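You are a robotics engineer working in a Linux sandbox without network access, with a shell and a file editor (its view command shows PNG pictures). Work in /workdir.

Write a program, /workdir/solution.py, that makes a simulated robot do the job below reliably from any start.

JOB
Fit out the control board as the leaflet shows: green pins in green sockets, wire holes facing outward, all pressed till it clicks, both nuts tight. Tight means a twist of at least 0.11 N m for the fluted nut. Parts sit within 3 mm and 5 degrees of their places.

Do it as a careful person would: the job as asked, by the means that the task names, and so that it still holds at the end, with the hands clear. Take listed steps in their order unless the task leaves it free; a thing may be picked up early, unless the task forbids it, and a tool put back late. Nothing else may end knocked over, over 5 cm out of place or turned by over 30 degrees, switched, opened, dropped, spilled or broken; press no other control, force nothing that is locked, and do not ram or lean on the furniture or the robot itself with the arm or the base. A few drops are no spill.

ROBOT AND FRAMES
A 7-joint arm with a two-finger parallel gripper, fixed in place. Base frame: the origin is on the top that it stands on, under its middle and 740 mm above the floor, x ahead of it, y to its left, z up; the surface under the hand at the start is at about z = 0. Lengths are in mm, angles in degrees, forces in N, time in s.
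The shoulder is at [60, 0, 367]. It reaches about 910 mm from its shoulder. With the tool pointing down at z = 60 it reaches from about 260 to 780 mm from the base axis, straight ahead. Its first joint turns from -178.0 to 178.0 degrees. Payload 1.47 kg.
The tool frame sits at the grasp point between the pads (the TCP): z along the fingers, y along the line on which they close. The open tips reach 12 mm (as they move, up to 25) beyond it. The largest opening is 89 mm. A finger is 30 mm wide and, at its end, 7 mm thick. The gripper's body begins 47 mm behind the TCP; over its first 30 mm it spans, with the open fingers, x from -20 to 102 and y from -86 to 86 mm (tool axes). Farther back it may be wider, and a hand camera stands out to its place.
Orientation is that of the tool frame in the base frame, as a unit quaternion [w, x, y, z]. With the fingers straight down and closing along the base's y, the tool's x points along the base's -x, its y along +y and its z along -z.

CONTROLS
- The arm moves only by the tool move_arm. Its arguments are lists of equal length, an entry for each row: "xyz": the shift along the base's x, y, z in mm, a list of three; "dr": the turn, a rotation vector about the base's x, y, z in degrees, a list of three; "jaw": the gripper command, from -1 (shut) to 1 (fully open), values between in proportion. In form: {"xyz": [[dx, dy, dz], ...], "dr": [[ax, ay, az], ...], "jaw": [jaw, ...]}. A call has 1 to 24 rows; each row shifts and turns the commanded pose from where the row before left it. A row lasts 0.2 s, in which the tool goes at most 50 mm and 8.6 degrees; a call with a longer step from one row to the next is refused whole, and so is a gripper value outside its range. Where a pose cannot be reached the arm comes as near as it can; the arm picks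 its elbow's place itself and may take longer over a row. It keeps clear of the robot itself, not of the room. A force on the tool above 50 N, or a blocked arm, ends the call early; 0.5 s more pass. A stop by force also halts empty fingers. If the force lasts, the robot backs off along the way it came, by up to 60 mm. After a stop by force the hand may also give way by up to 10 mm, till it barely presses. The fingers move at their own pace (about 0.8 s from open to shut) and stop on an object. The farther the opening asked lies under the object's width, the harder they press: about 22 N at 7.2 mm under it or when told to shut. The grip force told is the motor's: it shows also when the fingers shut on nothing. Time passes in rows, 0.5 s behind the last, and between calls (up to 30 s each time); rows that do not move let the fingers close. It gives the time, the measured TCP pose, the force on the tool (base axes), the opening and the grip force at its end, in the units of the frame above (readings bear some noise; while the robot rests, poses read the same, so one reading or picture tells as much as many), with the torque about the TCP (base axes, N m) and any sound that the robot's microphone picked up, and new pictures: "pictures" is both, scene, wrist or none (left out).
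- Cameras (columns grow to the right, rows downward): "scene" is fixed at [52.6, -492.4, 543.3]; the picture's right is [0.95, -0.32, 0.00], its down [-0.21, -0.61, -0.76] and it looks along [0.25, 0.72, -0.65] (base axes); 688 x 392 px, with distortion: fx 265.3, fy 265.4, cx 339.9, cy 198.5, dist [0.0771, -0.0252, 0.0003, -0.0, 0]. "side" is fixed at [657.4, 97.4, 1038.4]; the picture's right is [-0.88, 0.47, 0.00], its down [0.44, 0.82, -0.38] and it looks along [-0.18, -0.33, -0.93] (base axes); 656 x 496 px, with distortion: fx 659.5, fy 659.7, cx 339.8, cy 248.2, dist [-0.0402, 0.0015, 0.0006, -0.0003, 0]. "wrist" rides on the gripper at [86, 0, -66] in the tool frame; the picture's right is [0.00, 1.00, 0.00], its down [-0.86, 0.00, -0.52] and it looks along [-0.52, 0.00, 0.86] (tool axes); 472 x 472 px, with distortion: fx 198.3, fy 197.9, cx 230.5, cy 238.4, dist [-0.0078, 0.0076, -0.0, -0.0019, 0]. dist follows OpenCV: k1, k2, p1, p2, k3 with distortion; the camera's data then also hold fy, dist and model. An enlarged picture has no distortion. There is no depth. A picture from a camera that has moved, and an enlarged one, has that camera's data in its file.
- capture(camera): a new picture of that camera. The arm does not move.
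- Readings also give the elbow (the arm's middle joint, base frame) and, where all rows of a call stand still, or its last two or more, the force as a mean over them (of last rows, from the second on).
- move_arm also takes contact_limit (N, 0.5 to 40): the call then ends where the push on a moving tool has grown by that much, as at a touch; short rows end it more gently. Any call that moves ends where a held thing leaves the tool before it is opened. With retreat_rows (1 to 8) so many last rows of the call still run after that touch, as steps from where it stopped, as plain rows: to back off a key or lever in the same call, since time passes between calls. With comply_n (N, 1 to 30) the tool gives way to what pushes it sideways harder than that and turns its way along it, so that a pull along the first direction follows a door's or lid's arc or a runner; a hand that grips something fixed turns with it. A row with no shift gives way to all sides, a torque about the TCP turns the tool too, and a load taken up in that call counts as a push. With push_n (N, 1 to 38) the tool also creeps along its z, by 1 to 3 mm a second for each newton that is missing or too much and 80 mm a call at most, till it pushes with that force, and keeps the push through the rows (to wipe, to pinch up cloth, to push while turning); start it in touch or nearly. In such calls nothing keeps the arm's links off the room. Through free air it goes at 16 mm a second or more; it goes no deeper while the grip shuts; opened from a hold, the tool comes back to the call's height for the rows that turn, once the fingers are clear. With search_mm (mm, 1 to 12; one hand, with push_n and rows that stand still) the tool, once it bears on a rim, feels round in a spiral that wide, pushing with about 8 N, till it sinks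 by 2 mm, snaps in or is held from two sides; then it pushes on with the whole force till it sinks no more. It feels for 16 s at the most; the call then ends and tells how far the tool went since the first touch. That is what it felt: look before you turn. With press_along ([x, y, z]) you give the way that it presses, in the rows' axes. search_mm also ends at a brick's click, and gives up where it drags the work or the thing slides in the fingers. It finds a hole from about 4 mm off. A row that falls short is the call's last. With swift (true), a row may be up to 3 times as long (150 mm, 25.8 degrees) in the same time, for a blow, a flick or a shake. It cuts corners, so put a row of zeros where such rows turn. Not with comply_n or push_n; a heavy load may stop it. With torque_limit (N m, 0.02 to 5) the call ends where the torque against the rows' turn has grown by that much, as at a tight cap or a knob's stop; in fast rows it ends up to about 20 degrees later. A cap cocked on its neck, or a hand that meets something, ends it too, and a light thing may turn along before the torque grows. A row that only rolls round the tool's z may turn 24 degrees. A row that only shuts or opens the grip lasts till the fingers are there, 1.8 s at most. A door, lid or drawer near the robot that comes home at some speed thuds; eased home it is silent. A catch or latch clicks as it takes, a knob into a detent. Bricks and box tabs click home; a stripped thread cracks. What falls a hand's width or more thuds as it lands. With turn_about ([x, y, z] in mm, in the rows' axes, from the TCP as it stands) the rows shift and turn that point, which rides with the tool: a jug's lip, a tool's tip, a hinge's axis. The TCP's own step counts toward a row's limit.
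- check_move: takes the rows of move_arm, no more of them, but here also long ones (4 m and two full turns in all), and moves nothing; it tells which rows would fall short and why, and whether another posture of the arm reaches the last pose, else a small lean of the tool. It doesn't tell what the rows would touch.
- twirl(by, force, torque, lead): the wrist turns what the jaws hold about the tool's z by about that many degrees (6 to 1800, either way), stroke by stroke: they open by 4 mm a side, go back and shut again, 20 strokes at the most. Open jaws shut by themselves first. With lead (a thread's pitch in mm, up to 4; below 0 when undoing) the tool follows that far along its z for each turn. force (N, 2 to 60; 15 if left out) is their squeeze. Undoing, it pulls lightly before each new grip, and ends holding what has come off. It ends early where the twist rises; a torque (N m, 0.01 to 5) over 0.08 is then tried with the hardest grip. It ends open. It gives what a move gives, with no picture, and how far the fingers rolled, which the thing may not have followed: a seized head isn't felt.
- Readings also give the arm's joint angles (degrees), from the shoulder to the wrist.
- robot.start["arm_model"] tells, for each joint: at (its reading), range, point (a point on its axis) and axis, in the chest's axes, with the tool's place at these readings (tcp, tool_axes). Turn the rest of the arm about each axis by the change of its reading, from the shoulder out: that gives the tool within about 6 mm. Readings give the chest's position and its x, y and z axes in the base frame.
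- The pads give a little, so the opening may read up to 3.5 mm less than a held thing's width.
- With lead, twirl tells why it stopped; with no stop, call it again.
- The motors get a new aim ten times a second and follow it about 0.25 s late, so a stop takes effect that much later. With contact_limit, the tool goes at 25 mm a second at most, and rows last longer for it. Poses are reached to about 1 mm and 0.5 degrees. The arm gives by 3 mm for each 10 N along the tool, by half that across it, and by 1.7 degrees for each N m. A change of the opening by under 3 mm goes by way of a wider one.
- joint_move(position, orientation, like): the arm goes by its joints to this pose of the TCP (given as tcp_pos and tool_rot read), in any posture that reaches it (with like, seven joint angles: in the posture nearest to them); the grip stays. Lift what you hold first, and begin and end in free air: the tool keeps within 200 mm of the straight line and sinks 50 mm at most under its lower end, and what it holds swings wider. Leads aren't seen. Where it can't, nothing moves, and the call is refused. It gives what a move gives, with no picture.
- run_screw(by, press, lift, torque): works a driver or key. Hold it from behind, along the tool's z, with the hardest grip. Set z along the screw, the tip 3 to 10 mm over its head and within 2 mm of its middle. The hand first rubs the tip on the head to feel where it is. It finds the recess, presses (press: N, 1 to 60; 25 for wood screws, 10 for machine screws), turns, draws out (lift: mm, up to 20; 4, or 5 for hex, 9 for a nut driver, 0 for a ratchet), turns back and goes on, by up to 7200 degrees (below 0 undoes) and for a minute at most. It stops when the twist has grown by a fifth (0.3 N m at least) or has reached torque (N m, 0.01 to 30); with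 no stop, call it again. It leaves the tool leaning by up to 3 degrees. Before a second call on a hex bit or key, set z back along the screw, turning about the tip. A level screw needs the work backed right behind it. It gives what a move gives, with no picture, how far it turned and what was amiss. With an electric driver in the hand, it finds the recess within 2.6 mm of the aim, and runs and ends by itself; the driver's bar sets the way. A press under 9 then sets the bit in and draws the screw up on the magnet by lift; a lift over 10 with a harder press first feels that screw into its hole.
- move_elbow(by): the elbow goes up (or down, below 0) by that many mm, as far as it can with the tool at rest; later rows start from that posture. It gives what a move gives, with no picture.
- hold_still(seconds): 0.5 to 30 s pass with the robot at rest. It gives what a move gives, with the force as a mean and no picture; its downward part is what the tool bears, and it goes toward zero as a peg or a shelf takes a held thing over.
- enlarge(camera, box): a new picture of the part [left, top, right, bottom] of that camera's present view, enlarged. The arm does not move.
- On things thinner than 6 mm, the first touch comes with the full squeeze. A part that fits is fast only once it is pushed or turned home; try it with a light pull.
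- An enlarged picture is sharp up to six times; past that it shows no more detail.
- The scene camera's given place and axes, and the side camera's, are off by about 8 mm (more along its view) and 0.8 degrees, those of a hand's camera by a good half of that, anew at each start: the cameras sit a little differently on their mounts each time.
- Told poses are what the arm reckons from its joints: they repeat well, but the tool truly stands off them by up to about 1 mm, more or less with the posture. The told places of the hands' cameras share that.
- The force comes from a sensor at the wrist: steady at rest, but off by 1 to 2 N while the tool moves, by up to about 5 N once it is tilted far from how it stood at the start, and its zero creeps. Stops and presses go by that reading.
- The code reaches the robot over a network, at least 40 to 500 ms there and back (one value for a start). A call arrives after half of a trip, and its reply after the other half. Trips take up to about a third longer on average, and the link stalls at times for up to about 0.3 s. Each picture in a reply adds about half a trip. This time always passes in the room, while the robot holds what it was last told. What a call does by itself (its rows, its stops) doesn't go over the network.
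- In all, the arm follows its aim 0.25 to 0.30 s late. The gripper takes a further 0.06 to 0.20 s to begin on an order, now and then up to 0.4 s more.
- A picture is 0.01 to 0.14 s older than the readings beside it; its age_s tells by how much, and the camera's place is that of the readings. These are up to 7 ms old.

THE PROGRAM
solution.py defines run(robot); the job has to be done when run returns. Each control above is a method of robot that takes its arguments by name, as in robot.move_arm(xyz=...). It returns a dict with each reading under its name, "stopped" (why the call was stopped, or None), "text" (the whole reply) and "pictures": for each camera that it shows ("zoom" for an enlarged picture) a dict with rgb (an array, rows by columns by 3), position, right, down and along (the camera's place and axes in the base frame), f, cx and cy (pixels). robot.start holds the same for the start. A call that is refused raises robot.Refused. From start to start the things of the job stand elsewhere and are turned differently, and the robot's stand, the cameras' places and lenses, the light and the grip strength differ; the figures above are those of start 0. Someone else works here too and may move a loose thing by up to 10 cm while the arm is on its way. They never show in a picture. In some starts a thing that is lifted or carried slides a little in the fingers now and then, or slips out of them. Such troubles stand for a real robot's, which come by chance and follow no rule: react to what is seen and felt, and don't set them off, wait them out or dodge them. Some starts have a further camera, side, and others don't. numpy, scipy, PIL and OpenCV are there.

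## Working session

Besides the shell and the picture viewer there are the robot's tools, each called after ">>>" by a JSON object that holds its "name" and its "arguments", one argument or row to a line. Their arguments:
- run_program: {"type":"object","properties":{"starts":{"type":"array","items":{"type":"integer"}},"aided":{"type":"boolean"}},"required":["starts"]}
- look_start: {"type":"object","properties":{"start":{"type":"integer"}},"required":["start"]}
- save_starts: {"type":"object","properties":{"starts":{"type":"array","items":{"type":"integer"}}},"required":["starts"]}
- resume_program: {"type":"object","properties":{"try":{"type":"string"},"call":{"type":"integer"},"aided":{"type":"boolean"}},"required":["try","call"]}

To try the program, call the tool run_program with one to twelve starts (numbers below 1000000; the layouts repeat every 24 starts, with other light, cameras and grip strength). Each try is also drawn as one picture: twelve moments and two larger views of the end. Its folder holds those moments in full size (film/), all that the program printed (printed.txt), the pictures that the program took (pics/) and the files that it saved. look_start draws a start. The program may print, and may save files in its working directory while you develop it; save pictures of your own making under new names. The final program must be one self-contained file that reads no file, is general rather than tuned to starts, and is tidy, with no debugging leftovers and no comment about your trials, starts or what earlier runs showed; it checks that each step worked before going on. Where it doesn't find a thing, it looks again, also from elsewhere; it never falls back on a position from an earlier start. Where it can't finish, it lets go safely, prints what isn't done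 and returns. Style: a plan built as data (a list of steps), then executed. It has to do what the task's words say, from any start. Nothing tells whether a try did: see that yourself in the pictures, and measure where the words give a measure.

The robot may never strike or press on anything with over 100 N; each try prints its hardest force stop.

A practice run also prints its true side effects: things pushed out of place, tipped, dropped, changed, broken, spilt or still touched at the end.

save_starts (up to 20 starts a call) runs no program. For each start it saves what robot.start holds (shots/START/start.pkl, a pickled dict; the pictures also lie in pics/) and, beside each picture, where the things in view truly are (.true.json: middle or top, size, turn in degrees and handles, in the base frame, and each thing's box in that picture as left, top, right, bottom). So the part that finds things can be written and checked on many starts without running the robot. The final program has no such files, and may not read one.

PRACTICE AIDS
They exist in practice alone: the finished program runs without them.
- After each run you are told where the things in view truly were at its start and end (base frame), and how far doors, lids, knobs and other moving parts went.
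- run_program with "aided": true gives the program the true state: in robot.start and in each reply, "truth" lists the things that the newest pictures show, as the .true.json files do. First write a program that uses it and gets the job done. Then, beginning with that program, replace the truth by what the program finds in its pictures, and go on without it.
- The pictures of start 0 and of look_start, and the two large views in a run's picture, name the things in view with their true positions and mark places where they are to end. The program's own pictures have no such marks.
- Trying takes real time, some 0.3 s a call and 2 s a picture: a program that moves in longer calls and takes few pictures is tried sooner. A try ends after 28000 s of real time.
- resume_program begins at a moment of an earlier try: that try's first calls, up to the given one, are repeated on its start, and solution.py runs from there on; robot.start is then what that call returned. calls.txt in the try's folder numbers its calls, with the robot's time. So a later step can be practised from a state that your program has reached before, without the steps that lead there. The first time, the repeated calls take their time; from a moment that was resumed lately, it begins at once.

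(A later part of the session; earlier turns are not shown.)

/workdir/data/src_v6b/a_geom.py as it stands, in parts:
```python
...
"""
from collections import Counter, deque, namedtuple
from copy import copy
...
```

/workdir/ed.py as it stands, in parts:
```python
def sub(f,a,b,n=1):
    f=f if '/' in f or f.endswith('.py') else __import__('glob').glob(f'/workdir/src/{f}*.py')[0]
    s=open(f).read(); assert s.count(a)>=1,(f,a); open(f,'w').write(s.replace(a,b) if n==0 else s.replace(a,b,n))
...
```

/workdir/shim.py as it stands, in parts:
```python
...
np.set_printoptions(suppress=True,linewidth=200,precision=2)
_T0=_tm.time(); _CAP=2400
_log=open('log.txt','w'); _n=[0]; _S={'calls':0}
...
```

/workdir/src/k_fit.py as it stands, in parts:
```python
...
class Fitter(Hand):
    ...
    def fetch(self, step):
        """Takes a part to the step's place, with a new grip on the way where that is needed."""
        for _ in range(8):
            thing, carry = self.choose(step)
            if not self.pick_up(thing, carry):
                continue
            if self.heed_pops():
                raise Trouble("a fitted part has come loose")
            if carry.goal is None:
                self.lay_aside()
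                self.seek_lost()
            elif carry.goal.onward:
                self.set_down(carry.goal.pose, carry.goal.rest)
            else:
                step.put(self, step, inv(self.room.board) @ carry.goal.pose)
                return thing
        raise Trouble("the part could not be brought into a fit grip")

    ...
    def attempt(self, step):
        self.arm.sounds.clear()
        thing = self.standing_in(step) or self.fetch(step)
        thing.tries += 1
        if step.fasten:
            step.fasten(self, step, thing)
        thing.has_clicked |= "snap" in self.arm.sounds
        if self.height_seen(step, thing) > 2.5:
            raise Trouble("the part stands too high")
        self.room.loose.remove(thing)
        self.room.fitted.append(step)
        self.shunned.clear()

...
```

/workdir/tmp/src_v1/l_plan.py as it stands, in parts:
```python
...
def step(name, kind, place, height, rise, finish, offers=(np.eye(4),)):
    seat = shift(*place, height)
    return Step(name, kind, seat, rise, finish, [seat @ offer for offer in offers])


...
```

```bash
cd /workdir && cat > tmp/e.py <<'E'
import sys; sys.path.insert(0,'/workdir')
from ed import *
sub('a_geom','from collections import','import re\nfrom collections import')
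sub('k_fit','''            else:
                step.put(''','''            else:
                self.arm.sounds.clear()
                step.put(''')
E
python3 tmp/e.py; mv src/d_find.py src/d_w_find.py; mv src/d_w_find.py src/dx_find.py; ls src; cat build.py t_plan.py; cat src/i_scout.py
```

```text
a_geom.py
b_colour.py
b_shape.py
c_models.py
d_vision.py
dx_find.py
e_arm.py
f_eye.py
g_kinds.py
h_room.py
i_scout.py
j_hand.py
k_fit.py
l_plan.py
import glob,sys
code=''.join(open(f).read() for f in sorted(glob.glob('/workdir/src/*.py'))).rstrip()+'\n'
for extra in sys.argv[1:]: code+='\n\n'+open(f'/workdir/{extra}').read()
open('/workdir/solution.py','w').write(code)
from dev import *
import sys,time,os
ONLY=os.environ.get('ONLY','')
globals().update(load('a_geom','b_colour','b_shape','c_models','d_vision','d_find','e_arm','f_eye','g_kinds','h_room','i_scout','j_hand','k_fit','l_plan'))
def world(s):
    w=pickle.load(open(f'data/world{s}.pkl','rb')); room=Room(Kinematics(w['start'])); room.board=w['board']; room.tall=w['tall']; room.tall_tree=KDTree(room.tall); room.clutter=w['clutter']; room.bare=w['bare']
    room.loose=[Thing(globals()[n],p) for n,p in w['loose']]
    for t in room.loose:
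        if t.kind is SPACER: room.clutter=room.clutter[norm((room.clutter-t.middle())[:,:2],axis=1)>40]
    return room
def lean(T): return angle_between(T[:3,2],-UP)
def simulate(room,thing,seat):
    out=''
    for n in range(4):
        t=time.time(); c=None
        for least in (thing.kind.firm,.6*thing.kind.firm):
            c=c or Planner(room,thing,seat,least,()).first_carry()
        if c is None: return out+'NONE(%.0f,%.0f %.0fs)'%(*thing.middle()[:2],time.time()-t)
        out+='%s%.0f/%.0f w%.0f a%.0f%s '%('>' if n else '',lean(thing.pose@c.tool),lean(c.goal.pose@c.tool),c.width,c.cost*10,('P' if c.goal.pose[2,3]>35 and c.goal.onward else '')+(' %.0fs'%(time.time()-t) if time.time()-t>1.5 else ''))
        thing.pose=c.goal.pose
        if c.goal.onward is None: break
    return out
if __name__=='__main__':
  for s in map(int,sys.argv[1:]):
    room=world(s); L=[]
    for st in PLAN:
        kind,seat=st.kind,st.seat
        thing=min([t for t in room.loose if t.kind is kind],key=lambda t:abs(norm(t.middle()-room.kinematics.foot)-500))
        L.append(kind.name[:2].upper()+kind.name.split()[-1][:1]+' '+simulate(room,thing,st.seat) if ONLY in kind.name else ''); room.loose.remove(thing); room.fitted.append(st)
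    print(s,'|'.join(filter(None,L)),flush=True)
# ---------------------------------------------------------------- looking round

DOWNWARD, OUTWARD, FAR_OUT = 0, 25, 45


def stereo_points(first, second, hand):
    """Points in space, and their colours, from two views taken side by side."""
    baseline = second.camera[:3, 3] - first.camera[:3, 3]
    right = baseline / norm(baseline)
    down = np.cross(first.camera[:3, 2] + second.camera[:3, 2], right)
    axes = np.c_[right, down / norm(down), np.cross(right, down / norm(down))]
    span, (width, height) = 128, first.size
    rays = np.dstack([*((np.mgrid[-span:width, 0:height].T - first.size / 2) / first.f).transpose(2, 0, 1), np.ones((height, width + span))]) @ axes.T
    images, masks = [], []
    for view in (first, second):
        pixels = view.project(view.camera[:3, 3] + 500 * rays)
        images.append(np.clip(view.sample(pixels) * 120, 0, 255).astype(np.uint8))
        masks.append(view.shows(pixels, 4) & ~view.lookup(hand, pixels))
    matcher = cv2.StereoSGBM_create(0, span, 5, 600, 2400, 1, 0, 15, 150, 1, cv2.STEREO_SGBM_MODE_HH)
    disparity = matcher.compute(*images) / 16
    rows, columns = np.nonzero((disparity > 8) & masks[0])
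    both = masks[1][rows, np.maximum(columns - disparity[rows, columns].astype(int), 0)]
    rows, columns = rows[both], columns[both]
    points = first.camera[:3, 3] + rays[rows, columns] * first.f * norm(baseline) / disparity[rows, columns, None]
    return points, images[0][rows, columns] / 120 - 0.05


def solid_part(points, cell=10.0):
    """The cells that many points fall in and that hang together in large lumps."""
    cells, counts = np.unique(np.rint(points / cell).astype(int), axis=0, return_counts=True)
    cells = cells[counts >= 3]
    grid = np.zeros(np.ptp(cells, axis=0) + 1, bool)
    index = tuple((cells - cells.min(0)).T)
    grid[index] = True
    lumps = ndimage.label(grid, np.ones((3, 3, 3)))[0][index]
    return cells[np.bincount(lumps)[lumps] > 40] * cell


def unseen_walls(points, views):
    """What reaches up to the rim of all pictures is taken to go on upward."""
    above = points + 50 * UP
    feet = points[~np.any([view.shows(view.project(above)) for view in views], axis=0)]
    walls = (feet[:, None] + np.arange(0, 700, 10)[:, None] * UP).reshape(-1, 3)
    return thinned(walls[walls[:, 2] < 700], 18)


def blobs(view, mask, least, most, height):
    """Place and area of the patches of a mask whose area in mm² is within bounds; large ones first."""
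    closed = cv2.morphologyEx(mask.astype(np.uint8), cv2.MORPH_CLOSE, np.ones((3, 3)))
    _, _, stats, centres = cv2.connectedComponentsWithStats(closed)
    places = view.on_level(centres, height)[1:]
    areas = stats[1:, cv2.CC_STAT_AREA] * (view.depth(places) / view.f) ** 2
    return [(places[k], areas[k]) for k in np.argsort(-areas) if least < areas[k] < most]


def stands_free(spot, area, view, bare):
    return view.lookup(bare, view.project(ring(spot, 0.75 * np.sqrt(area) + 9))).mean() > 0.3


def silhouette(scene, view, margin=0):
    """The pixels that the bodies of a scene may cover."""
    mask = np.zeros(view.size[::-1], np.uint8)
    for body, pose in scene:
        if view.depth(apply(pose, body.points)).min() > 20:
            cv2.fillConvexPoly(mask, cv2.convexHull(view.project(apply(pose, body.points)).astype(np.int32)), 1)
    return cv2.dilate(mask, np.ones((2 * margin + 1,) * 2)) > 0


class Scout:
    """Moves the hand about, maps the bench and finds the board and the parts."""

    def __init__(self, arm, eye, room):
        self.arm, self.eye, self.room, self.pairs, self.tiles, self.level = arm, eye, room, {}, {}, None
        self.bearing = heading(arm.pose[:3, 3] - arm.kinematics.foot)

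    def station(self, bearing, lean):
        place = shift(*self.arm.kinematics.foot) @ turn(z=bearing) @ shift(450 if lean else 370, 0, 345)
        return place @ turn(z=180) @ turn(y=lean) @ TOOL_DOWN

    def viewpoint(self, target, yaw, lean, distance):
        tool = turn(z=yaw) @ turn(y=lean) @ TOOL_DOWN
        return shift(*(target - apply(tool @ self.eye.mount, [0, 0, distance]))) @ tool

    def stations(self):
        return [(self.bearing + a, OUTWARD) for a in (-50, -25, 0, 25, 50)] + [(self.bearing + a, DOWNWARD) for a in (45, 15, -15, -45)]

    def way_to(self, goal, joints, load):
        """Poses and postures that lead to a goal, over higher ground where the direct way is not clear; or None."""
        arm, room = self.arm, self.room
        boxes, points = hand_boxes(arm.opening, arm.opening), room.obstacles()
        boxes = boxes if load is None else np.r_[boxes, [[load.min(0), load.max(0)]]]
        raised = [shift(z=np.clip(260 - pose[2, 3], 0, 110)) @ pose for pose in (arm.pose, goal)]
        up, down = [(pose, arm.kinematics.refine(pose, near)) for pose, near in zip(raised, (arm.joints, joints))]
        high = [(pose, room.posture(pose)) for pose in (self.station(self.bearing, DOWNWARD) @ shift(z=60), self.station(self.bearing, DOWNWARD))]
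        detours = [[], [up], [down], [up, down]] + [way for top in high for way in ([top], [up, top], [top, down], [up, top, down])]
        for extra, detour in product((22, 6), detours):
            legs = detour + [(goal, joints)]
            postures = [arm.joints] + [posture for _, posture in legs]
            if all(p is not None for p in postures) and all(room.way_is_clear(a, b, boxes, points, extra) for a, b in zip(postures, postures[1:])):
                return legs
        return None

    def travel(self, goal, joints=None, load=None):
        """Takes the hand to a pose in free air; where it is hemmed in, it first feels its way upward."""
        arm, joints = self.arm, self.room.posture(goal) if joints is None else joints
        if joints is None:
            raise Trouble("the hand can't get there")
        legs = self.way_to(goal, joints, load)
        if legs is None and arm.pose[2, 3] < 250:
            arm.move(shift(z=100) @ arm.pose, pace=5, contact_limit=8)
            legs = self.way_to(goal, joints, load)
        if legs is None:
            raise Trouble("no clear way was found")
        for pose, posture in legs:
            arm.swing(posture, pose)

    def visit(self, goal):
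        """Takes the empty hand to a pose from which to look; False if there is no room or no way."""
        if room_ahead(goal, hand_boxes(FULL_OPENING, FULL_OPENING), self.room.obstacles() + [0, 0, 0, 20], 0, np.zeros(1))[0] < 0:
            return False
        try:
            self.travel(goal)
        except Trouble:
            return False
        return True

    def take_pair(self, bearing, lean):
        views = [self.eye.whole_view() for aside in (-3.5, 3.5) if self.visit(self.station(bearing + aside, lean))]
        if len(views) == 2:
            self.pairs[bearing, lean] = views, self.eye.hand_mask(views[1]), self.eye.error
        return len(views) == 2

    def map_tall_things(self):
        found = []
        for views, hand, error in self.pairs.values():
            found.append(stereo_points(*[view.moved(inv(error) @ self.eye.error) for view in views], hand)[0])
        points = np.concatenate(found)
        self.level = solid_part(points[np.abs(points[:, 2]) < 10] * [1, 1, 0])
        points = points[(points[:, 2] > 28) & (norm(points - self.arm.kinematics.foot, axis=1) < 1050)]
        for body, pose in self.room.scene():
            points = points[~is_within(body, pose, points, 22)]
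        points = solid_part(points)
        far = points[norm((points - self.arm.kinematics.foot)[:, :2], axis=1) > 350]
        self.room.set_tall(np.r_[points, unseen_walls(far, [views[0] for views, _, _ in self.pairs.values()])])

    def learn_bench_colour(self, views, hand):
        points, colours = stereo_points(*views, hand)
        level = colours[np.abs(points[:, 2]) < 22]
        if len(level) > 5000:
            self.eye.bench = np.median(level, axis=0) * views[0].bench
        return len(level) > 5000

    def spot_board(self, sag):
        view = self.eye.whole_view()
        for place, _ in blobs(view, colour_evidence(view.image)[..., COLOUR_NAMES.index("pcb")] > 0.3, 2500, 30000, PCB_TOP):
            sighting = search(BOARD, [np.eye(4)], self.eye.look(place, 165), place, 70, sag=sag)
            if sighting.quality > 0.45 and sighting.agreement > 0.4:
                return sighting.pose
        return None

    def find_board(self):
        for aside in (0, 30, -30, 60, -60, 90, -90, 15, -15, 45, -45):
            place = (self.bearing + aside, OUTWARD)
            if self.take_pair(*place) and self.learn_bench_colour(*self.pairs[place][:2]):
                self.room.board = self.spot_board(8)
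                if self.room.board is not None:
                    return
        raise Trouble("the control board was not found")

    def calibrate(self):
        """Measures how the camera sits on the hand, from the board seen from several sides and from the fingers."""
        arm, eye, room = self.arm, self.eye, self.room
        flat = levelled(room.board, BOARD_LEVEL)
        target, sightings = apply(flat, [0, -15, PCB_TOP]), []

        def add(body, pose, view, leeway, slack, known):
            sighting = sight(body, pose, view, leeway, slack=slack)
            fit = fit_pose(body, sighting.pose, view, leeway, reaches=(4, 3))
            if fit.quality > (0.58 if known is None else 0.42):
                sightings.append((view.camera @ inv(eye.error), view.camera, body, fit, known))
                eye.error, room.board = solve_mount(sightings, flat)

        for yaw, lean in ((180, 25), (215, 0), (260, 0), (300, 0), (180, 0), (140, 0), (100, 0), (60, 0)):
            tool = self.viewpoint(target, self.bearing + yaw, lean, 300)
            if self.visit(tool):
                add(BOARD, room.board, eye.look(target, 105), [8, 8, 8, 1, 1, 1.5], 12 if len(sightings) < 3 else 5, None)
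        if len(sightings) < 3:
            raise Trouble("the board was not seen clearly from enough sides")
        self.travel(self.station(self.bearing + 15, OUTWARD))
        for opening in (45, 30, 18):
            arm.grip(opening)
            add(fingers_body(arm.opening), arm.pose, eye.look(apply(arm.pose, [8, 0, 10]), opening / 2 + 20), [2, 2, 2, 0.3, 0.3, 0.3], 2.5, arm.pose)
        arm.grip(FULL_OPENING)

    def station_view(self, bearing, lean):
        """A picture of the bench from a station, or None if the hand can't get there."""
        if not self.visit(self.station(bearing, lean)):
            return None
        return self.eye.enlarge(self.eye.width * np.array([0.5, 0.29 if lean else 0.38]), self.eye.width / 4)

    def bare_mask(self, view):
        return ~self.eye.hand_mask(view) & (colour_evidence(view.image)[..., 1:].max(-1) < 0.25)

    def is_known(self, kind, spot):
        return any(is_within(t.kind.body, t.pose, [spot], 4)[0] for t in self.room.loose if t.kind is not BRACKET or kind is BRACKET)

    def hunt(self, wanted, place, any_rest):
        """Takes a closer look at each patch of a wanted colour that shows from a station, and strikes off the parts found."""
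        view = self.station_view(*place)
        if view is None:
            return
        evidence, bare = colour_evidence(view.image), self.bare_mask(view)
        hidden = self.eye.hand_mask(view) | silhouette(self.room.board_scene(), view)
        for kind in list(dict.fromkeys(wanted)):
            body, mask = kind.body, (evidence[..., kind.colours].max(-1) > 0.3) & ~hidden
            for spot, area in blobs(view, mask, 0.15 * body.radius ** 2, 4 * body.radius ** 2, body.middle[2] / 2):
                if kind in wanted and not self.is_known(kind, spot) and stands_free(spot, area, view, bare):
                    close = self.eye.look(spot, 1.4 * body.radius + 10)
                    others = [(fingers_body(self.arm.opening), self.arm.pose)] + self.room.scene()
                    sighting = search(body, kind.rests if any_rest else kind.rests[:1], close, spot, 0.5 * body.radius + 5, others)
                    if sighting.is_convincing():
                        self.room.loose.append(Thing(kind, sighting.pose))
                        wanted.remove(kind)
        self.tiles[place] = view, bare

    def map_clutter(self):
        """Sorts the bench into bare places and those where something unknown lies."""
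        grid = np.mgrid[-900:900:3.0, -900:900:3.0, 3:4].reshape(3, -1).T + self.arm.kinematics.foot
        seen, bare = np.zeros((2, len(grid)), bool)
        for view, mask in self.tiles.values():
            pixels = view.project(grid)
            shown = view.shows(pixels) & (view.depth(grid) > 50)
            seen[shown] |= ~view.lookup(silhouette(self.room.scene(), view, 3), pixels[shown])
            bare[shown] |= view.lookup(mask, pixels[shown])
        unknown = (seen & ~bare).reshape(600, 600)
        unknown = ndimage.binary_opening(unknown, np.ones((2, 2))) & ~ndimage.binary_erosion(unknown, iterations=5)
        unknown, bare = grid[unknown.ravel()], thinned(grid[bare], 15)
        for body, pose in self.room.scene():
            unknown = unknown[~is_within(body, pose, unknown, 6)]
        self.room.clutter = thinned(unknown, 4) + 7 * UP
        tree = KDTree(self.level)
        self.room.bare = bare[np.all([tree.query(bare + offset)[0] < 20 for offset in ring(0, 45)[::3]], axis=0)]

    def look_down_on(self, place, radius, distance=340):
        """A picture from well above a place, or None if the hand can't get there."""
        bearing = heading(place - self.arm.kinematics.foot)
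        for lean, yaw in product((15, 35), (180, 220, 140, 260, 100)):
            if self.visit(self.viewpoint(place, bearing + yaw, lean, distance)):
                self.arm.grip(FULL_OPENING)
                return self.eye.look(place, radius)
        return None

    def follow_board(self):
        """Makes sure of the board's place, and looks round for it if it has been moved."""
        room, known = self.room, self.room.board
        view = self.look_down_on(apply(known, [0, -15, PCB_TOP]), 125)
        if view:
            sighting = sight_board(known, view, [5, 5, 0.3, 0.15, 0.15, 3], room.scene()[1:], 10)
            if sighting.quality > 0.55 and sighting.agreement > 0.4:
                return room.move_board(sighting.pose)
        for place in sorted(self.stations(), key=lambda place: abs(place[0] - self.bearing)):
            pose = self.spot_board(0.5) if self.visit(self.station(*place)) else None
            if pose is not None:
                return room.move_board(pose)
        raise Trouble("the control board was not found again")

    def leads(self, kind, view):
        """The places of patches of the kind's colour that nothing known explains, on the bench or on the board."""
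        body, scene, bare, spots = kind.body, self.room.scene(), self.bare_mask(view), []
        mask = (colour_evidence(painted_over(view, scene).image)[..., kind.colours].max(-1) > 0.3) & ~self.eye.hand_mask(view)
        for spot, area in blobs(view, mask, 0.15 * body.radius ** 2, 4 * body.radius ** 2, 0):
            depth = min(cast(scene, view, view.project([spot]))[0][0], view.depth(spot))
            spot += (view.camera[:3, 3] - spot) * (1 - (depth - 6) / view.depth(spot))
            on_bench = (norm(self.room.bare - spot, axis=1) < 70).any() and stands_free(spot, area, view, bare)
            if (on_bench or self.room.is_over_board(spot, 10)) and not self.is_known(kind, spot):
                spots.append(spot)
        return spots[:4]

    def examine(self, kind, spot):
        """Looks from close by whether a part lies at a spot, in whatever way; True if it does."""
        body, room = kind.body, self.room
        radius, within = 1.4 * body.radius + 10, 0.5 * body.radius + 5
        view = self.look_down_on(spot, radius, 150 + radius) or self.look_down_on(spot, radius)
        if view is None:
            return False
        scene = [(fingers_body(self.arm.opening), self.arm.pose)] + room.scene()
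        best = flat = search(body, kind.rests, view, spot, within, scene)
        on_board = room.is_over_board(apply(flat.pose, body.middle), 3)
        if on_board or room.is_over_board(spot, body.radius) or 0.4 < flat.merit() < 0.7:
            askew = search_askew(body, view, spot, within, scene)
            best = askew if on_board or askew.merit() > flat.merit() + 0.1 else flat
        thing = Thing(kind, best.pose, askew=best is not flat)
        if not best.is_convincing() or self.is_known(kind, thing.middle()):
            return False
        room.loose.append(thing)
        return True

    def seek(self, kind, near, aside=0):
        """Looks again for a part: round a place, on the board, then from every station; True if it is found."""
        def views():
            yield self.look_down_on(near, 170)
            yield self.look_down_on(self.room.board[:3, 3], 130, 240)
            for bearing, lean in sorted(self.stations(), key=lambda place: norm(self.station(*place)[:2, 3] - near[:2])):
                yield self.station_view(bearing + aside, lean)

        examined = []
        for view in filter(None, views()):
            for spot in self.leads(kind, view):
                if all(norm(spot - other) > 15 for other in examined):
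                    examined.append(spot)
                    if self.examine(kind, spot):
                        return True
        return False

    def survey(self, kinds):
        self.arm.move(shift(z=max(0.0, 380 - self.arm.pose[2, 3])) @ self.arm.pose)
        self.find_board()
        self.bearing = heading(self.room.board[:3, 3] - self.arm.kinematics.foot)
        for place in [(self.bearing + a, FAR_OUT) for a in (35, 0, -35)] + self.stations():
            self.take_pair(*place)
        self.map_tall_things()
        self.calibrate()
        self.map_tall_things()
        wanted = list(kinds)
        for place in self.stations():
            self.hunt(wanted, place, False)
        for place in self.stations():
            if wanted:
                self.hunt(wanted, (place[0] + 12, place[1]), True)
        self.map_tall_things()
        self.map_clutter()
```

```bash
cd /workdir && sed -i "s/'d_find'/'dx_find'/" *.py && (timeout 550 python3 t_plan.py 0 1 2 3 4 5 > o1.txt 2>&1 & timeout 550 python3 t_plan.py 6 7 8 9 10 11 > o2.txt 2>&1; wait); cat o1.txt o2.txt
```

```text
0 AXd 0/0 w14 a3 |AXd 0/0 w14 a3 |AXd 0/0 w14 a6 |EXd 0/0 w14 a6 |EXd 0/0 w14 a6 |GRb 0/0 w12 a8 |GRb 30/30 w12 a22 |ORb 15/15 w12 a11 |BLf 0/0 w19 a10P >60/30 w19 a39 |REf 0/0 w19 a7P >60/30 w19 a39 |RAm 0/0 w25 a8 |SPs 0/0 w14 a3 |SPs 30/30 w14 a15 |FAb 0/0 w46 a3 |FLn 0/0 w21 a5 |FLn 0/0 w21 a5 |FAf 30/30 w40 a19 >0/0 w40 a5 
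1 AXd 0/0 w14 a4 |AXd 0/0 w14 a3 |AXd 15/15 w9 a12 |EXd 0/0 w14 a3 |EXd 0/0 w14 a6 |GRb 0/0 w12 a8 |GRb 0/0 w15 a10 |ORb 0/0 w12 a8 |BLf 0/0 w19 a10P >60/30 w19 a39 |REf 0/0 w19 a9P >60/30 w19 a39 |RAm 15/15 w25 a11 |SPs 0/0 w14 a3 |SPs 0/0 w14 a3 |FAb 0/0 w46 a3 |FLn 0/0 w21 a5 |FLn 15/15 w21 a9 >0/0 w21 a5 |FAf 0/0 w40 a5 
2 AXd 0/0 w14 a3 |AXd 0/0 w14 a7 |AXd 30/30 w14 a18 |EXd 0/0 w14 a6 |EXd 0/0 w14 a6 |GRb 15/15 w15 a12 |GRb 30/30 w12 a26 |ORb 0/0 w15 a7 |BLf 0/0 w19 a7P >60/30 w19 a39 |REf 60/60 w19 a68P >60/30 w19 a39 |RAm 45/45 w17 a39 >0/0 w17 a7 |SPs 0/0 w14 a3 |SPs 15/15 w14 a6 |FAb 0/0 w46 a3 |FLn 0/0 w21 a5 |FLn 0/0 w21 a5 |FAf 0/0 w40 a5 
3 AXd 0/0 w14 a5 |AXd 0/0 w14 a3 |AXd 0/0 w14 a5 |EXd 0/0 w14 a5 |EXd 0/0 w14 a4 |GRb 0/0 w12 a4 |GRb 0/0 w15 a10 |ORb 0/0 w15 a10 |BLf NONE(287,-143 1s)|REf 0/0 w19 a7P >60/30 w19 a39 |RAm 0/0 w25 a8 |SPs 0/0 w14 a3 |SPs 0/0 w14 a3 |FAb 0/0 w46 a3 |FLn 0/0 w21 a5 |FLn 15/15 w21 a8 >0/0 w21 a5 |FAf 0/0 w40 a5 
4 AXd 0/0 w14 a5 |AXd 15/15 w9 a14 |AXd 0/0 w14 a4 |EXd 0/0 w14 a5 |EXd 15/15 w14 a9 |GRb 0/0 w15 a10 |GRb 0/0 w12 a8 |ORb 15/15 w12 a13 |BLf 0/0 w19 a8P >60/30 w19 a39 |REf 0/0 w19 a9P >60/30 w19 a39 |RAm 15/15 w17 a7 >0/0 w25 a10 |SPs 0/0 w14 a3 |SPs 0/0 w14 a3 |FAb 0/0 w46 a3 |FLn 0/0 w21 a5 |FLn 0/0 w21 a5 |FAf 0/0 w40 a5 
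5 AXd 0/0 w14 a3 |AXd 0/0 w14 a5 |AXd 0/0 w14 a4 |EXd 0/0 w14 a3 |EXd 0/0 w14 a4 |GRb 0/0 w12 a8 |GRb 0/0 w12 a9 |ORb 0/0 w12 a10 |BLf 10/10 w19 a17P >60/30 w19 a39 |REf 0/0 w19 a9P >60/30 w19 a39 |RAm 0/0 w17 a7 |SPs 0/0 w14 a3 |SPs 0/0 w14 a3 |FAb 0/0 w46 a3 |FLn 0/0 w21 a5 |FLn 0/0 w21 a5 |FAf 15/15 w40 a6 
6 AXd 0/0 w14 a3 |AXd 15/15 w14 a13 |AXd 30/30 w9 a23 |EXd 0/0 w9 a11 |EXd 0/0 w14 a6 |GRb 0/0 w12 a8 |GRb 0/0 w12 a8 |ORb 0/0 w12 a8 |BLf 0/0 w19 a9P >60/30 w19 a39 |REf 0/0 w19 a8P >60/30 w19 a39 |RAm 0/0 w17 a8 |SPs 15/15 w14 a6 |SPs 30/30 w14 a30 >0/0 w14 a3 |FAb 0/0 w46 a3 |FLn 0/0 w21 a5 |FLn 15/15 w21 a8 >0/0 w21 a5 |FAf 0/0 w40 a5 
7 AXd 0/0 w14 a3 |AXd 30/30 w14 a19 |AXd 60/60 w14 a70 >0/0 w14 a6 |EXd 0/0 w14 a5 |EXd 0/0 w14 a5 |GRb 0/0 w15 a10 |GRb 0/0 w12 a8 |ORb 0/0 w15 a10 |BLf 0/0 w19 a8P >60/30 w19 a39 |REf 10/10 w19 a15P >60/30 w19 a39 |RAm 0/0 w25 a8 |SPs 0/0 w14 a3 |SPs 0/0 w14 a3 |FAb 0/0 w46 a3 |FLn 0/0 w21 a5 |FLn 30/30 w21 a17 >0/0 w21 a5 |FAf 0/0 w40 a5 
8 AXd 0/0 w14 a4 |AXd 0/0 w14 a6 |AXd 0/0 w14 a4 |EXd 0/0 w14 a5 |EXd 0/0 w14 a3 |GRb 0/0 w12 a8 |GRb 0/0 w15 a10 |ORb 0/0 w15 a10 |BLf 0/0 w19 a10P >60/30 w19 a39 |REf 0/0 w19 a9P >60/30 w19 a39 |RAm 0/0 w17 a8 |SPs 15/15 w14 a9 |SPs 30/30 w14 a15 |FAb 0/0 w46 a3 |FLn 0/0 w21 a5 |FLn 0/0 w21 a5 |FAf 45/45 w40 a33 >0/0 w40 a5 
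9 AXd 0/0 w14 a5 |AXd 0/0 w14 a4 |AXd 0/0 w14 a4 |EXd 0/0 w14 a3 |EXd 0/0 w14 a6 |GRb 0/0 w12 a8 |GRb 0/0 w12 a8 |ORb 0/0 w12 a8 |BLf 0/0 w19 a9P >60/30 w19 a39 |REf 0/0 w19 a8P >60/30 w19 a40 |RAm 0/0 w25 a8 |SPs 15/15 w14 a6 |SPs 30/30 w14 a15 |FAb 0/0 w46 a3 |FLn 0/0 w21 a5 |FLn 0/0 w21 a5 |FAf 15/15 w40 a6 
10 AXd 0/0 w14 a5 |AXd 0/0 w14 a5 |AXd 15/15 w14 a10 |EXd 0/0 w9 a9 |EXd 30/30 w14 a16 |GRb 0/0 w12 a8 |GRb 0/0 w12 a7 |ORb 0/0 w12 a10 |BLf 0/0 w19 a8P >60/30 w19 a40 |REf 50/50 w19 a56P >60/30 w19 a40 |RAm 0/0 w25 a11 |SPs 0/0 w14 a3 |SPs 0/0 w14 a3 |FAb 0/0 w46 a2 |FLn 0/0 w21 a5 |FLn 15/15 w21 a8 >0/0 w21 a5 |FAf 0/0 w40 a5 
11 AXd 0/0 w14 a4 |AXd 0/0 w14 a4 |AXd 30/30 w9 a24 |EXd 0/0 w14 a6 |EXd 0/0 w14 a4 |GRb 0/0 w15 a8 |GRb 15/15 w12 a11 |ORb 0/0 w12 a9 |BLf 0/0 w19 a8P >60/30 w19 a39 |REf 10/10 w19 a16P >60/30 w19 a39 |RAm 0/0 w25 a10 |SPs 0/0 w14 a4 |SPs 15/15 w14 a11 |FAb 0/0 w46 a3 |FLn 0/0 w21 a5 |FLn 0/0 w21 a5 |FAf 15/15 w40 a6 
```

```bash
cd /workdir && sed -i 's/_CAP=2400/_CAP=3000/' shim.py && python3 build.py shim.py && python3 -c "import solution"
```

```text
(no output)
```

>>> {"name": "run_program", "arguments": {
  "starts": [26,30,32,28],
  "aided": true
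}}

```text
start 26: the program ran to its end; ended at 2957 s after 1702 calls; force stops 0; side effects: none; picture: runs/029_start26/film.png
truly, at the start (base frame, mm): control board middle [278.0, 411.0, 31.0], turned -83.0 degrees; tall spacer middle [341.0, 698.0, 16.0], turned -126.0 degrees; tall spacer middle [344.0, 631.0, 16.0], turned 167.0 degrees; fan bracket middle [345.0, 235.0, 7.0], turned -2.0 degrees; axis driver middle [320.0, 753.0, 11.0], turned -112.0 degrees; axis driver middle [76.0, 521.0, 11.0], turned -86.0 degrees; axis driver middle [403.0, 553.0, 11.0], turned -44.0 degrees; extruder driver middle [315.0, 586.0, 11.0], turned 72.0 degrees; extruder driver middle [138.0, 585.0, 11.0], turned 111.0 degrees; radio module middle [190.0, 746.0, 7.0], turned 136.0 degrees; terminal block middle [292.0, 102.0, 12.0], turned -44.0 degrees; terminal block middle [65.0, 220.0, 12.0], turned -89.0 degrees; terminal block middle [272.0, 183.0, 12.0], turned 70.0 degrees; flat fuse middle [140.0, 503.0, 3.0], turned -97.0 degrees; flat fuse middle [102.0, 282.0, 3.0], turned 163.0 degrees; fluted nut middle [377.0, 67.0, 6.0], turned -72.0 degrees
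truly, at the end (base frame, mm): control board middle [269.0, 407.0, 31.0], turned -82.0 degrees; tall spacer middle [269.0, 327.0, 32.0], turned -119.0 degrees; tall spacer middle [248.0, 486.0, 32.0], turned -161.0 degrees; fan bracket middle [259.0, 406.0, 54.0], turned 98.0 degrees; axis driver middle [259.0, 406.0, 29.0], turned -82.0 degrees; axis driver middle [251.0, 460.0, 29.0], turned -82.0 degrees; axis driver middle [255.0, 433.0, 29.0], turned -82.0 degrees; extruder driver middle [266.0, 353.0, 29.0], turned -82.0 degrees; extruder driver middle [262.0, 379.0, 29.0], turned -82.0 degrees; radio module middle [218.0, 330.0, 25.0], turned -82.0 degrees; terminal block middle [198.0, 472.0, 28.0], turned -82.0 degrees; terminal block middle [202.0, 443.0, 28.0], turned -82.0 degrees; terminal block middle [206.0, 413.0, 28.0], turned -82.0 degrees; flat fuse middle [211.0, 383.0, 28.0], turned -83.0 degrees; flat fuse middle [213.0, 359.0, 29.0], turned -81.0 degrees; fluted nut middle [270.0, 327.0, 61.0], turned -80.0 degrees
fuse in 10A: the part did not click home
fuse in 10A: the red fuse is not where it was expected
fuse in 10A: the red fuse did not come up with the hand
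fuse in 10A: the red fuse is not where it was expected
fuse in 10A: the red fuse is not where it was expected
fuse in 10A: the red fuse did not come up with the hand
fuse in 10A: the hand was stopped: stopped in row 4: the force on the tool changed by as much as was asked; the commanded pose now lies on the row's line, as far along as the tool got
fuse in 15A: the hand was stopped: stopped in row 4: the force on the tool changed by as much as was asked; the commanded pose now lies on the row's line, as far along as the tool got
fuse in 15A: the blue fuse is not where it was expected
fuse in 10A: the red fuse could not be gripped where it lay
fuse in 10A: the red fuse could not be gripped where it lay
fuse in 10A: the part did not click home
fuse in 10A: the red fuse could not be gripped where it lay
fuse in 10A: the red fuse did not come up with the hand
fuse in 10A: the red fuse is not where it was expected
fuse in 10A: the red fuse did not come up with the hand
fuse in 10A: the hand was stopped before the part was down
fuse in 15A: the hand was stopped: stopped in row 4: the force on the tool changed by as much as was asked; the commanded pose now lies on the row's line, as far along as the tool got
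fuse in 15A: the part is not seen in its place
fuse in 15A: the blue fuse is not where it was expected
fuse in 10A: the red fuse could not be gripped where it lay
The board is fitted out.
real 2336 s

start 30: the program ran to its end; ended at 2013 s after 995 calls; force stops 0; side effects: none; picture: runs/029_start30/film.png
truly, at the start (base frame, mm): control board middle [494.0, -307.0, 31.0], turned 178.0 degrees; tall spacer middle [715.0, -316.0, 16.0], turned 85.0 degrees; tall spacer middle [841.0, -284.0, 16.0], turned -43.0 degrees; fan bracket middle [344.0, -349.0, 7.0], turned -87.0 degrees; axis driver middle [644.0, -187.0, 11.0], turned 174.0 degrees; axis driver middle [766.0, -186.0, 11.0], turned 138.0 degrees; axis driver middle [813.0, -225.0, 11.0], turned 41.0 degrees; extruder driver middle [465.0, -177.0, 11.0], turned -6.0 degrees; extruder driver middle [415.0, -431.0, 11.0], turned -18.0 degrees; radio module middle [592.0, -172.0, 7.0], turned -44.0 degrees; terminal block middle [448.0, -109.0, 12.0], turned -145.0 degrees; terminal block middle [198.0, -263.0, 12.0], turned 97.0 degrees; terminal block middle [283.0, -247.0, 12.0], turned -172.0 degrees; flat fuse middle [215.0, -355.0, 3.0], turned -150.0 degrees; flat fuse middle [435.0, -62.0, 3.0], turned 100.0 degrees; fluted nut middle [294.0, -62.0, 6.0], turned -141.0 degrees
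truly, at the end (base frame, mm): control board middle [494.0, -307.0, 31.0], turned 178.0 degrees; tall spacer middle [574.0, -301.0, 32.0], turned 117.0 degrees; tall spacer middle [415.0, -294.0, 32.0], turned 167.0 degrees; fan bracket middle [495.0, -297.0, 54.0], turned -2.0 degrees; axis driver middle [548.0, -299.0, 29.0], turned 178.0 degrees; axis driver middle [521.0, -298.0, 29.0], turned 178.0 degrees; axis driver middle [494.0, -297.0, 29.0], turned 178.0 degrees; extruder driver middle [440.0, -295.0, 29.0], turned 178.0 degrees; extruder driver middle [467.0, -296.0, 29.0], turned 177.0 degrees; radio module middle [426.0, -244.0, 25.0], turned 178.0 degrees; terminal block middle [570.0, -249.0, 28.0], turned 178.0 degrees; terminal block middle [540.0, -248.0, 28.0], turned 178.0 degrees; terminal block middle [510.0, -247.0, 28.0], turned 178.0 degrees; flat fuse middle [480.0, -246.0, 28.0], turned -2.0 degrees; flat fuse middle [456.0, -245.0, 28.0], turned -2.0 degrees; fluted nut middle [414.0, -294.0, 61.0], turned 137.0 degrees
driver in X: the axis driver is not where it was expected
The board is fitted out.
real 1495 s

start 32: the program ran to its end; ended at 1972 s after 1027 calls; force stops 1, the hardest at 50 N; side effects: none; picture: runs/029_start32/film.png
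truly, at the start (base frame, mm): control board middle [513.0, -300.0, 31.0], turned 174.0 degrees; tall spacer middle [744.0, -369.0, 16.0], turned -163.0 degrees; tall spacer middle [830.0, -212.0, 16.0], turned 87.0 degrees; fan bracket middle [353.0, -327.0, 7.0], turned -92.0 degrees; axis driver middle [697.0, -230.0, 11.0], turned -52.0 degrees; axis driver middle [522.0, -72.0, 11.0], turned 119.0 degrees; axis driver middle [672.0, -363.0, 11.0], turned -159.0 degrees; extruder driver middle [480.0, -147.0, 11.0], turned -173.0 degrees; extruder driver middle [592.0, -141.0, 11.0], turned -85.0 degrees; radio module middle [688.0, -189.0, 7.0], turned -93.0 degrees; terminal block middle [417.0, -431.0, 12.0], turned 132.0 degrees; terminal block middle [216.0, -269.0, 12.0], turned -128.0 degrees; terminal block middle [169.0, -279.0, 12.0], turned -125.0 degrees; flat fuse middle [468.0, -80.0, 3.0], turned -1.0 degrees; flat fuse middle [345.0, -150.0, 3.0], turned 22.0 degrees; fluted nut middle [207.0, -326.0, 6.0], turned -38.0 degrees
truly, at the end (base frame, mm): control board middle [511.0, -299.0, 31.0], turned 175.0 degrees; tall spacer middle [592.0, -296.0, 32.0], turned -142.0 degrees; tall spacer middle [433.0, -281.0, 32.0], turned 63.0 degrees; fan bracket middle [512.0, -289.0, 54.0], turned -6.0 degrees; axis driver middle [539.0, -292.0, 29.0], turned 175.0 degrees; axis driver middle [566.0, -294.0, 29.0], turned 175.0 degrees; axis driver middle [512.0, -289.0, 29.0], turned 174.0 degrees; extruder driver middle [459.0, -284.0, 29.0], turned 174.0 degrees; extruder driver middle [486.0, -286.0, 29.0], turned 175.0 degrees; radio module middle [448.0, -232.0, 25.0], turned 175.0 degrees; terminal block middle [591.0, -245.0, 28.0],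 turned 175.0 degrees; terminal block middle [561.0, -242.0, 28.0], turned 175.0 degrees; terminal block middle [531.0, -240.0, 28.0], turned 175.0 degrees; flat fuse middle [501.0, -237.0, 28.0], turned -5.0 degrees; flat fuse middle [477.0, -234.0, 30.0], turned -5.0 degrees; fluted nut middle [592.0, -297.0, 61.0], turned -59.0 degrees
terminal block in BED: the board is not where it was seen
radio module: the fingers did not close on the radio module as planned
The board is fitted out.
real 1478 s

start 28: the program ran to its end; ended at 2985 s after 1736 calls; force stops 0; side effects: none; picture: runs/029_start28/film.png
truly, at the start (base frame, mm): control board middle [450.0, -263.0, 31.0], turned 180.0 degrees; tall spacer middle [522.0, -92.0, 16.0], turned 18.0 degrees; tall spacer middle [661.0, -312.0, 16.0], turned -108.0 degrees; fan bracket middle [303.0, -291.0, 7.0], turned -89.0 degrees; axis driver middle [542.0, -138.0, 11.0], turned 53.0 degrees; axis driver middle [619.0, -255.0, 11.0], turned 81.0 degrees; axis driver middle [461.0, -384.0, 11.0], turned 25.0 degrees; extruder driver middle [689.0, -181.0, 11.0], turned -78.0 degrees; extruder driver middle [624.0, -364.0, 11.0], turned -35.0 degrees; radio module middle [760.0, -198.0, 7.0], turned 105.0 degrees; terminal block middle [415.0, -112.0, 12.0], turned 104.0 degrees; terminal block middle [569.0, -101.0, 12.0], turned -28.0 degrees; terminal block middle [248.0, -103.0, 12.0], turned -6.0 degrees; flat fuse middle [478.0, -91.0, 3.0], turned -108.0 degrees; flat fuse middle [347.0, -112.0, 3.0], turned 67.0 degrees; fluted nut middle [217.0, -260.0, 6.0], turned -113.0 degrees
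truly, at the end (base frame, mm): control board middle [449.0, -262.0, 31.0], turned -180.0 degrees; tall spacer middle [529.0, -252.0, 32.0], turned 26.0 degrees; tall spacer middle [369.0, -252.0, 32.0], turned -78.0 degrees; fan bracket middle [449.0, -252.0, 54.0], turned 0.0 degrees; axis driver middle [503.0, -252.0, 29.0], turned -179.0 degrees; axis driver middle [449.0, -252.0, 29.0], turned -179.0 degrees; axis driver middle [476.0, -252.0, 29.0], turned -180.0 degrees; extruder driver middle [422.0, -252.0, 29.0], turned -180.0 degrees; extruder driver middle [395.0, -252.0, 29.0], turned -180.0 degrees; radio module middle [379.0, -202.0, 25.0], turned -180.0 degrees; terminal block middle [493.0, -201.0, 28.0], turned -179.0 degrees; terminal block middle [523.0, -201.0, 28.0], turned -180.0 degrees; terminal block middle [463.0, -201.0, 28.0], turned 180.0 degrees; flat fuse middle [433.0, -200.0, 29.0], turned 2.0 degrees; flat fuse middle [409.0, -201.0, 28.0], turned 0.0 degrees; fluted nut middle [529.0, -252.0, 61.0], turned -132.0 degrees
fuse in 15A: the part did not click home
fuse in 15A: the blue fuse is not where it was expected
fuse in 15A: the part did not click home
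fuse in 15A: the blue fuse is not where it was expected
fuse in 15A: the part did not click home
fuse in 15A: the part did not click home
fuse in 15A: the blue fuse is not where it was expected
fuse in 15A: the part did not click home
fuse in 10A: the part did not click home
fuse in 10A: the part did not click home
The board is fitted out.
real 2196 s
```

```bash
cd /workdir; grep -nE "TROUBLE|DONE|choose|heard|above 50|force on the tool" runs/029_start32/log.txt | sed 's/  */ /g' | cut -c1-200
```

```text
160:[192] -- choose driver in X: at [520.38 -72.74 11.49] lean 0/0 w 13.9 cost 0.4 0s
191:[215] move_arm 18 {'contact_limit': 9} t 270.5 [565.2, -296.0, 53.4] F [-2.2, -1.8, 0.5] w 14.0 18.1 j stopped in row 16: TOUCH {'heard': 'snap'} 
198:[220] -- attempt DONE driver in X 36s
200:[220] -- choose driver in Y: at [ 695.29 -228.6 11.48] lean 0/0 w 13.9 cost 0.6 0s
236:[247] move_arm 11 {'contact_limit': 13} t 326.9 [543.7, -294.7, 52.3] F [0.3, -0.6, 1.2] w 14.0 17.5 j stopped in row 11: the force on the tool passed its limit at 50 N (the readings are from afte
254:[261] move_arm 20 {'contact_limit': 9} t 346.2 [539.4, -293.2, 54.5] F [-1.0, -1.8, 0.3] w 14.0 17.3 j stopped in row 14: TOUCH {'heard': 'snap'} 
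261:[266] -- attempt DONE driver in Y 53s
263:[266] -- choose driver in Z: at [ 670.04 -360.92 11.48] lean 0/0 w 13.9 cost 0.4 0s
297:[292] move_arm 19 {'contact_limit': 9} t 397.1 [513.1, -290.6, 55.2] F [-3.2, 1.4, 1.1] w 14.0 17.8 j stopped in row 13: TOUCH {'heard': 'snap'} 
304:[297] -- attempt DONE driver in Z 35s
306:[297] -- choose driver in E0: at [ 590.02 -141.2 11.48] lean 0/0 w 13.9 cost 0.5 0s
340:[323] move_arm 20 {'contact_limit': 9} t 449.5 [486.6, -287.8, 55.3] F [-0.9, 0.3, 0.3] w 14.0 17.8 j stopped in row 16: TOUCH {'heard': 'snap'} 
347:[328] -- attempt DONE driver in E0 34s
349:[328] -- choose driver in E1: at [ 479.64 -146.58 11.5 ] lean 0/0 w 13.9 cost 0.3 0s
379:[350] move_arm 19 {'contact_limit': 9} t 494.7 [458.7, -284.6, 54.3] F [-0.5, 0.2, 0.1] w 14.0 17.4 j stopped in row 15: TOUCH {'heard': 'snap'} 
386:[355] -- attempt DONE driver in E1 35s
388:[355] -- choose terminal block in IN: at [ 415.8 -429.57 12.09] lean 15/15 w 15.4 cost 0.8 0s
425:[383] move_arm 6 {'push_n': 9, 'press_along': [0, 0, -1]} t 549.3 [593.3, -236.7, 54.0] F [-1.9, 4.1, 6.5] w 15.6 17.0 j {'heard': 'snap'} 
432:[388] -- attempt DONE terminal block in IN 38s
434:[388] -- choose terminal block in BED: at [ 218.25 -266.86 12.09] lean 0/0 w 15.4 cost 1.0 0s
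442:[392] -- choose terminal block in BED: at [ 214.39 -268.06 12.09] lean 0/0 w 15.4 cost 1.0 0s
470:[412] !! line_up TROUBLE the board is not where it was seen
471:[412] !! attempt TROUBLE the board is not where it was seen
494:[427] -- choose terminal block in BED: at [ 214.98 -268.05 12.09] lean 0/0 w 11.9 cost 0.9 0s
541:[464] move_arm 23 {'contact_limit': 14} t 707.0 [563.4, -242.5, 62.9] F [-5.8, 2.2, 11.2] w 0.0 15.0 j {'heard': 'snap'} 
547:[468] -- attempt DONE terminal block in BED 50s
549:[468] -- choose terminal block in HOT: at [ 169.78 -278.35 12.09] lean 0/0 w 15.4 cost 1.0 0s
600:[509] move_arm 23 {'contact_limit': 14} t 789.7 [534.3, -239.4, 63.0] F [-4.2, 1.9, 12.2] w 0.0 15.3 j {'heard': 'snap'} 
606:[513] -- attempt DONE terminal block in HOT 58s
608:[513] -- choose fuse in 15A: at [468.28 -79.41 3. ] lean 0/0 w 18.8 cost 1.0 STAGE 0s
647:[541] -- choose fuse in 15A: at [ 536.03 -238.53 42.62] lean 60/30 w 18.8 cost 3.9 0s
701:[585] move_arm 23 {'contact_limit': 14} t 929.0 [505.3, -236.6, 60.6] F [-0.6, 0.2, 0.4] w 0.0 15.7 j stopped in row 23: TOUCH {'heard': 'snap'} 
707:[589] -- attempt DONE fuse in 15A 87s
709:[589] -- choose fuse in 10A: at [ 345.62 -147.87 2.99] lean 0/0 w 18.8 cost 0.9 STAGE 0s
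746:[615] -- choose fuse in 10A: at [ 594.82 -247.09 42.63] lean 60/30 w 18.8 cost 3.9 0s
805:[664] move_arm 15 {'contact_limit': 20} t 1071.7 [489.9, -234.6, 59.8] F [-0.2, 5.9, 28.5] w 0.0 15.3 j {'heard': 'snap'} 
811:[668] -- attempt DONE fuse in 10A 99s
813:[668] -- choose radio module: at [ 685.58 -187.84 7.19] lean 0/0 w 16.6 cost 0.7 0s
830:[680] !! close_on TROUBLE the fingers did not close on the radio module as planned
831:[680] !! attempt TROUBLE the fingers did not close on the radio module as planned
840:[686] -- choose radio module: at [ 685.63 -188.86 7.19] lean 0/0 w 24.9 cost 1.0 0s
899:[731] move_arm 12 {'contact_limit': 18} t 1187.2 [449.0, -233.2, 47.8] F [-7.7, 2.5, 14.4] w 24.7 15.9 j {'heard': 'snap'} 
906:[736] -- attempt DONE radio module 66s
908:[736] -- choose first spacer: at [ 741.62 -367.1 16.29] lean 15/15 w 14.0 cost 0.6 0s
957:[773] -- attempt DONE first spacer 43s
959:[773] -- choose second spacer: at [ 828.43 -209.68 16.29] lean 30/30 w 14.0 cost 1.5 0s
967:[777] -- choose second spacer: at [ 826.59 -211.63 16.25] lean 30/30 w 14.0 cost 1.5 0s
1021:[818] -- attempt DONE second spacer 60s
1023:[818] -- choose fan bracket: at [ 352.53 -326.96 7. ] lean 0/0 w 45.8 cost 0.3 0s
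1074:[856] -- attempt DONE fan bracket 63s
1076:[856] -- choose first nut: at [ 209.55 -324.29 6.01] lean 0/0 w 20.7 cost 0.5 0s
1084:[860] -- choose first nut: at [ 205.98 -324.66 6.01] lean 0/0 w 20.7 cost 0.5 0s
1161:[910] -- attempt DONE first nut 175s
1163:[910] -- choose second nut: at [ 268.61 -266.62 6.01] lean 0/0 w 20.7 cost 0.5 0s
1241:[961] -- attempt DONE second nut 202s
1243:[961] -- choose fan: at [ 827.39 -287.07 5.47] lean 60/60 w 40.0 cost 5.7 STAGE 1s
1284:[991] -- choose fan: at [ 579.11 -110.08 4.55] lean 0/0 w 40.0 cost 0.5 0s
1292:[995] -- choose fan: at [ 578.66 -109.94 4.12] lean 1/0 w 40.0 cost 0.5 0s
1325:[1020] move_arm 17 {'contact_limit': 9} t 1959.4 [509.4, -288.6, 85.2] F [-0.3, 0.0, 0.2] w 40.0 16.5 j stopped in row 17: TOUCH {'heard': 'snap'} 
1332:[1025] -- attempt DONE fan 83s
```

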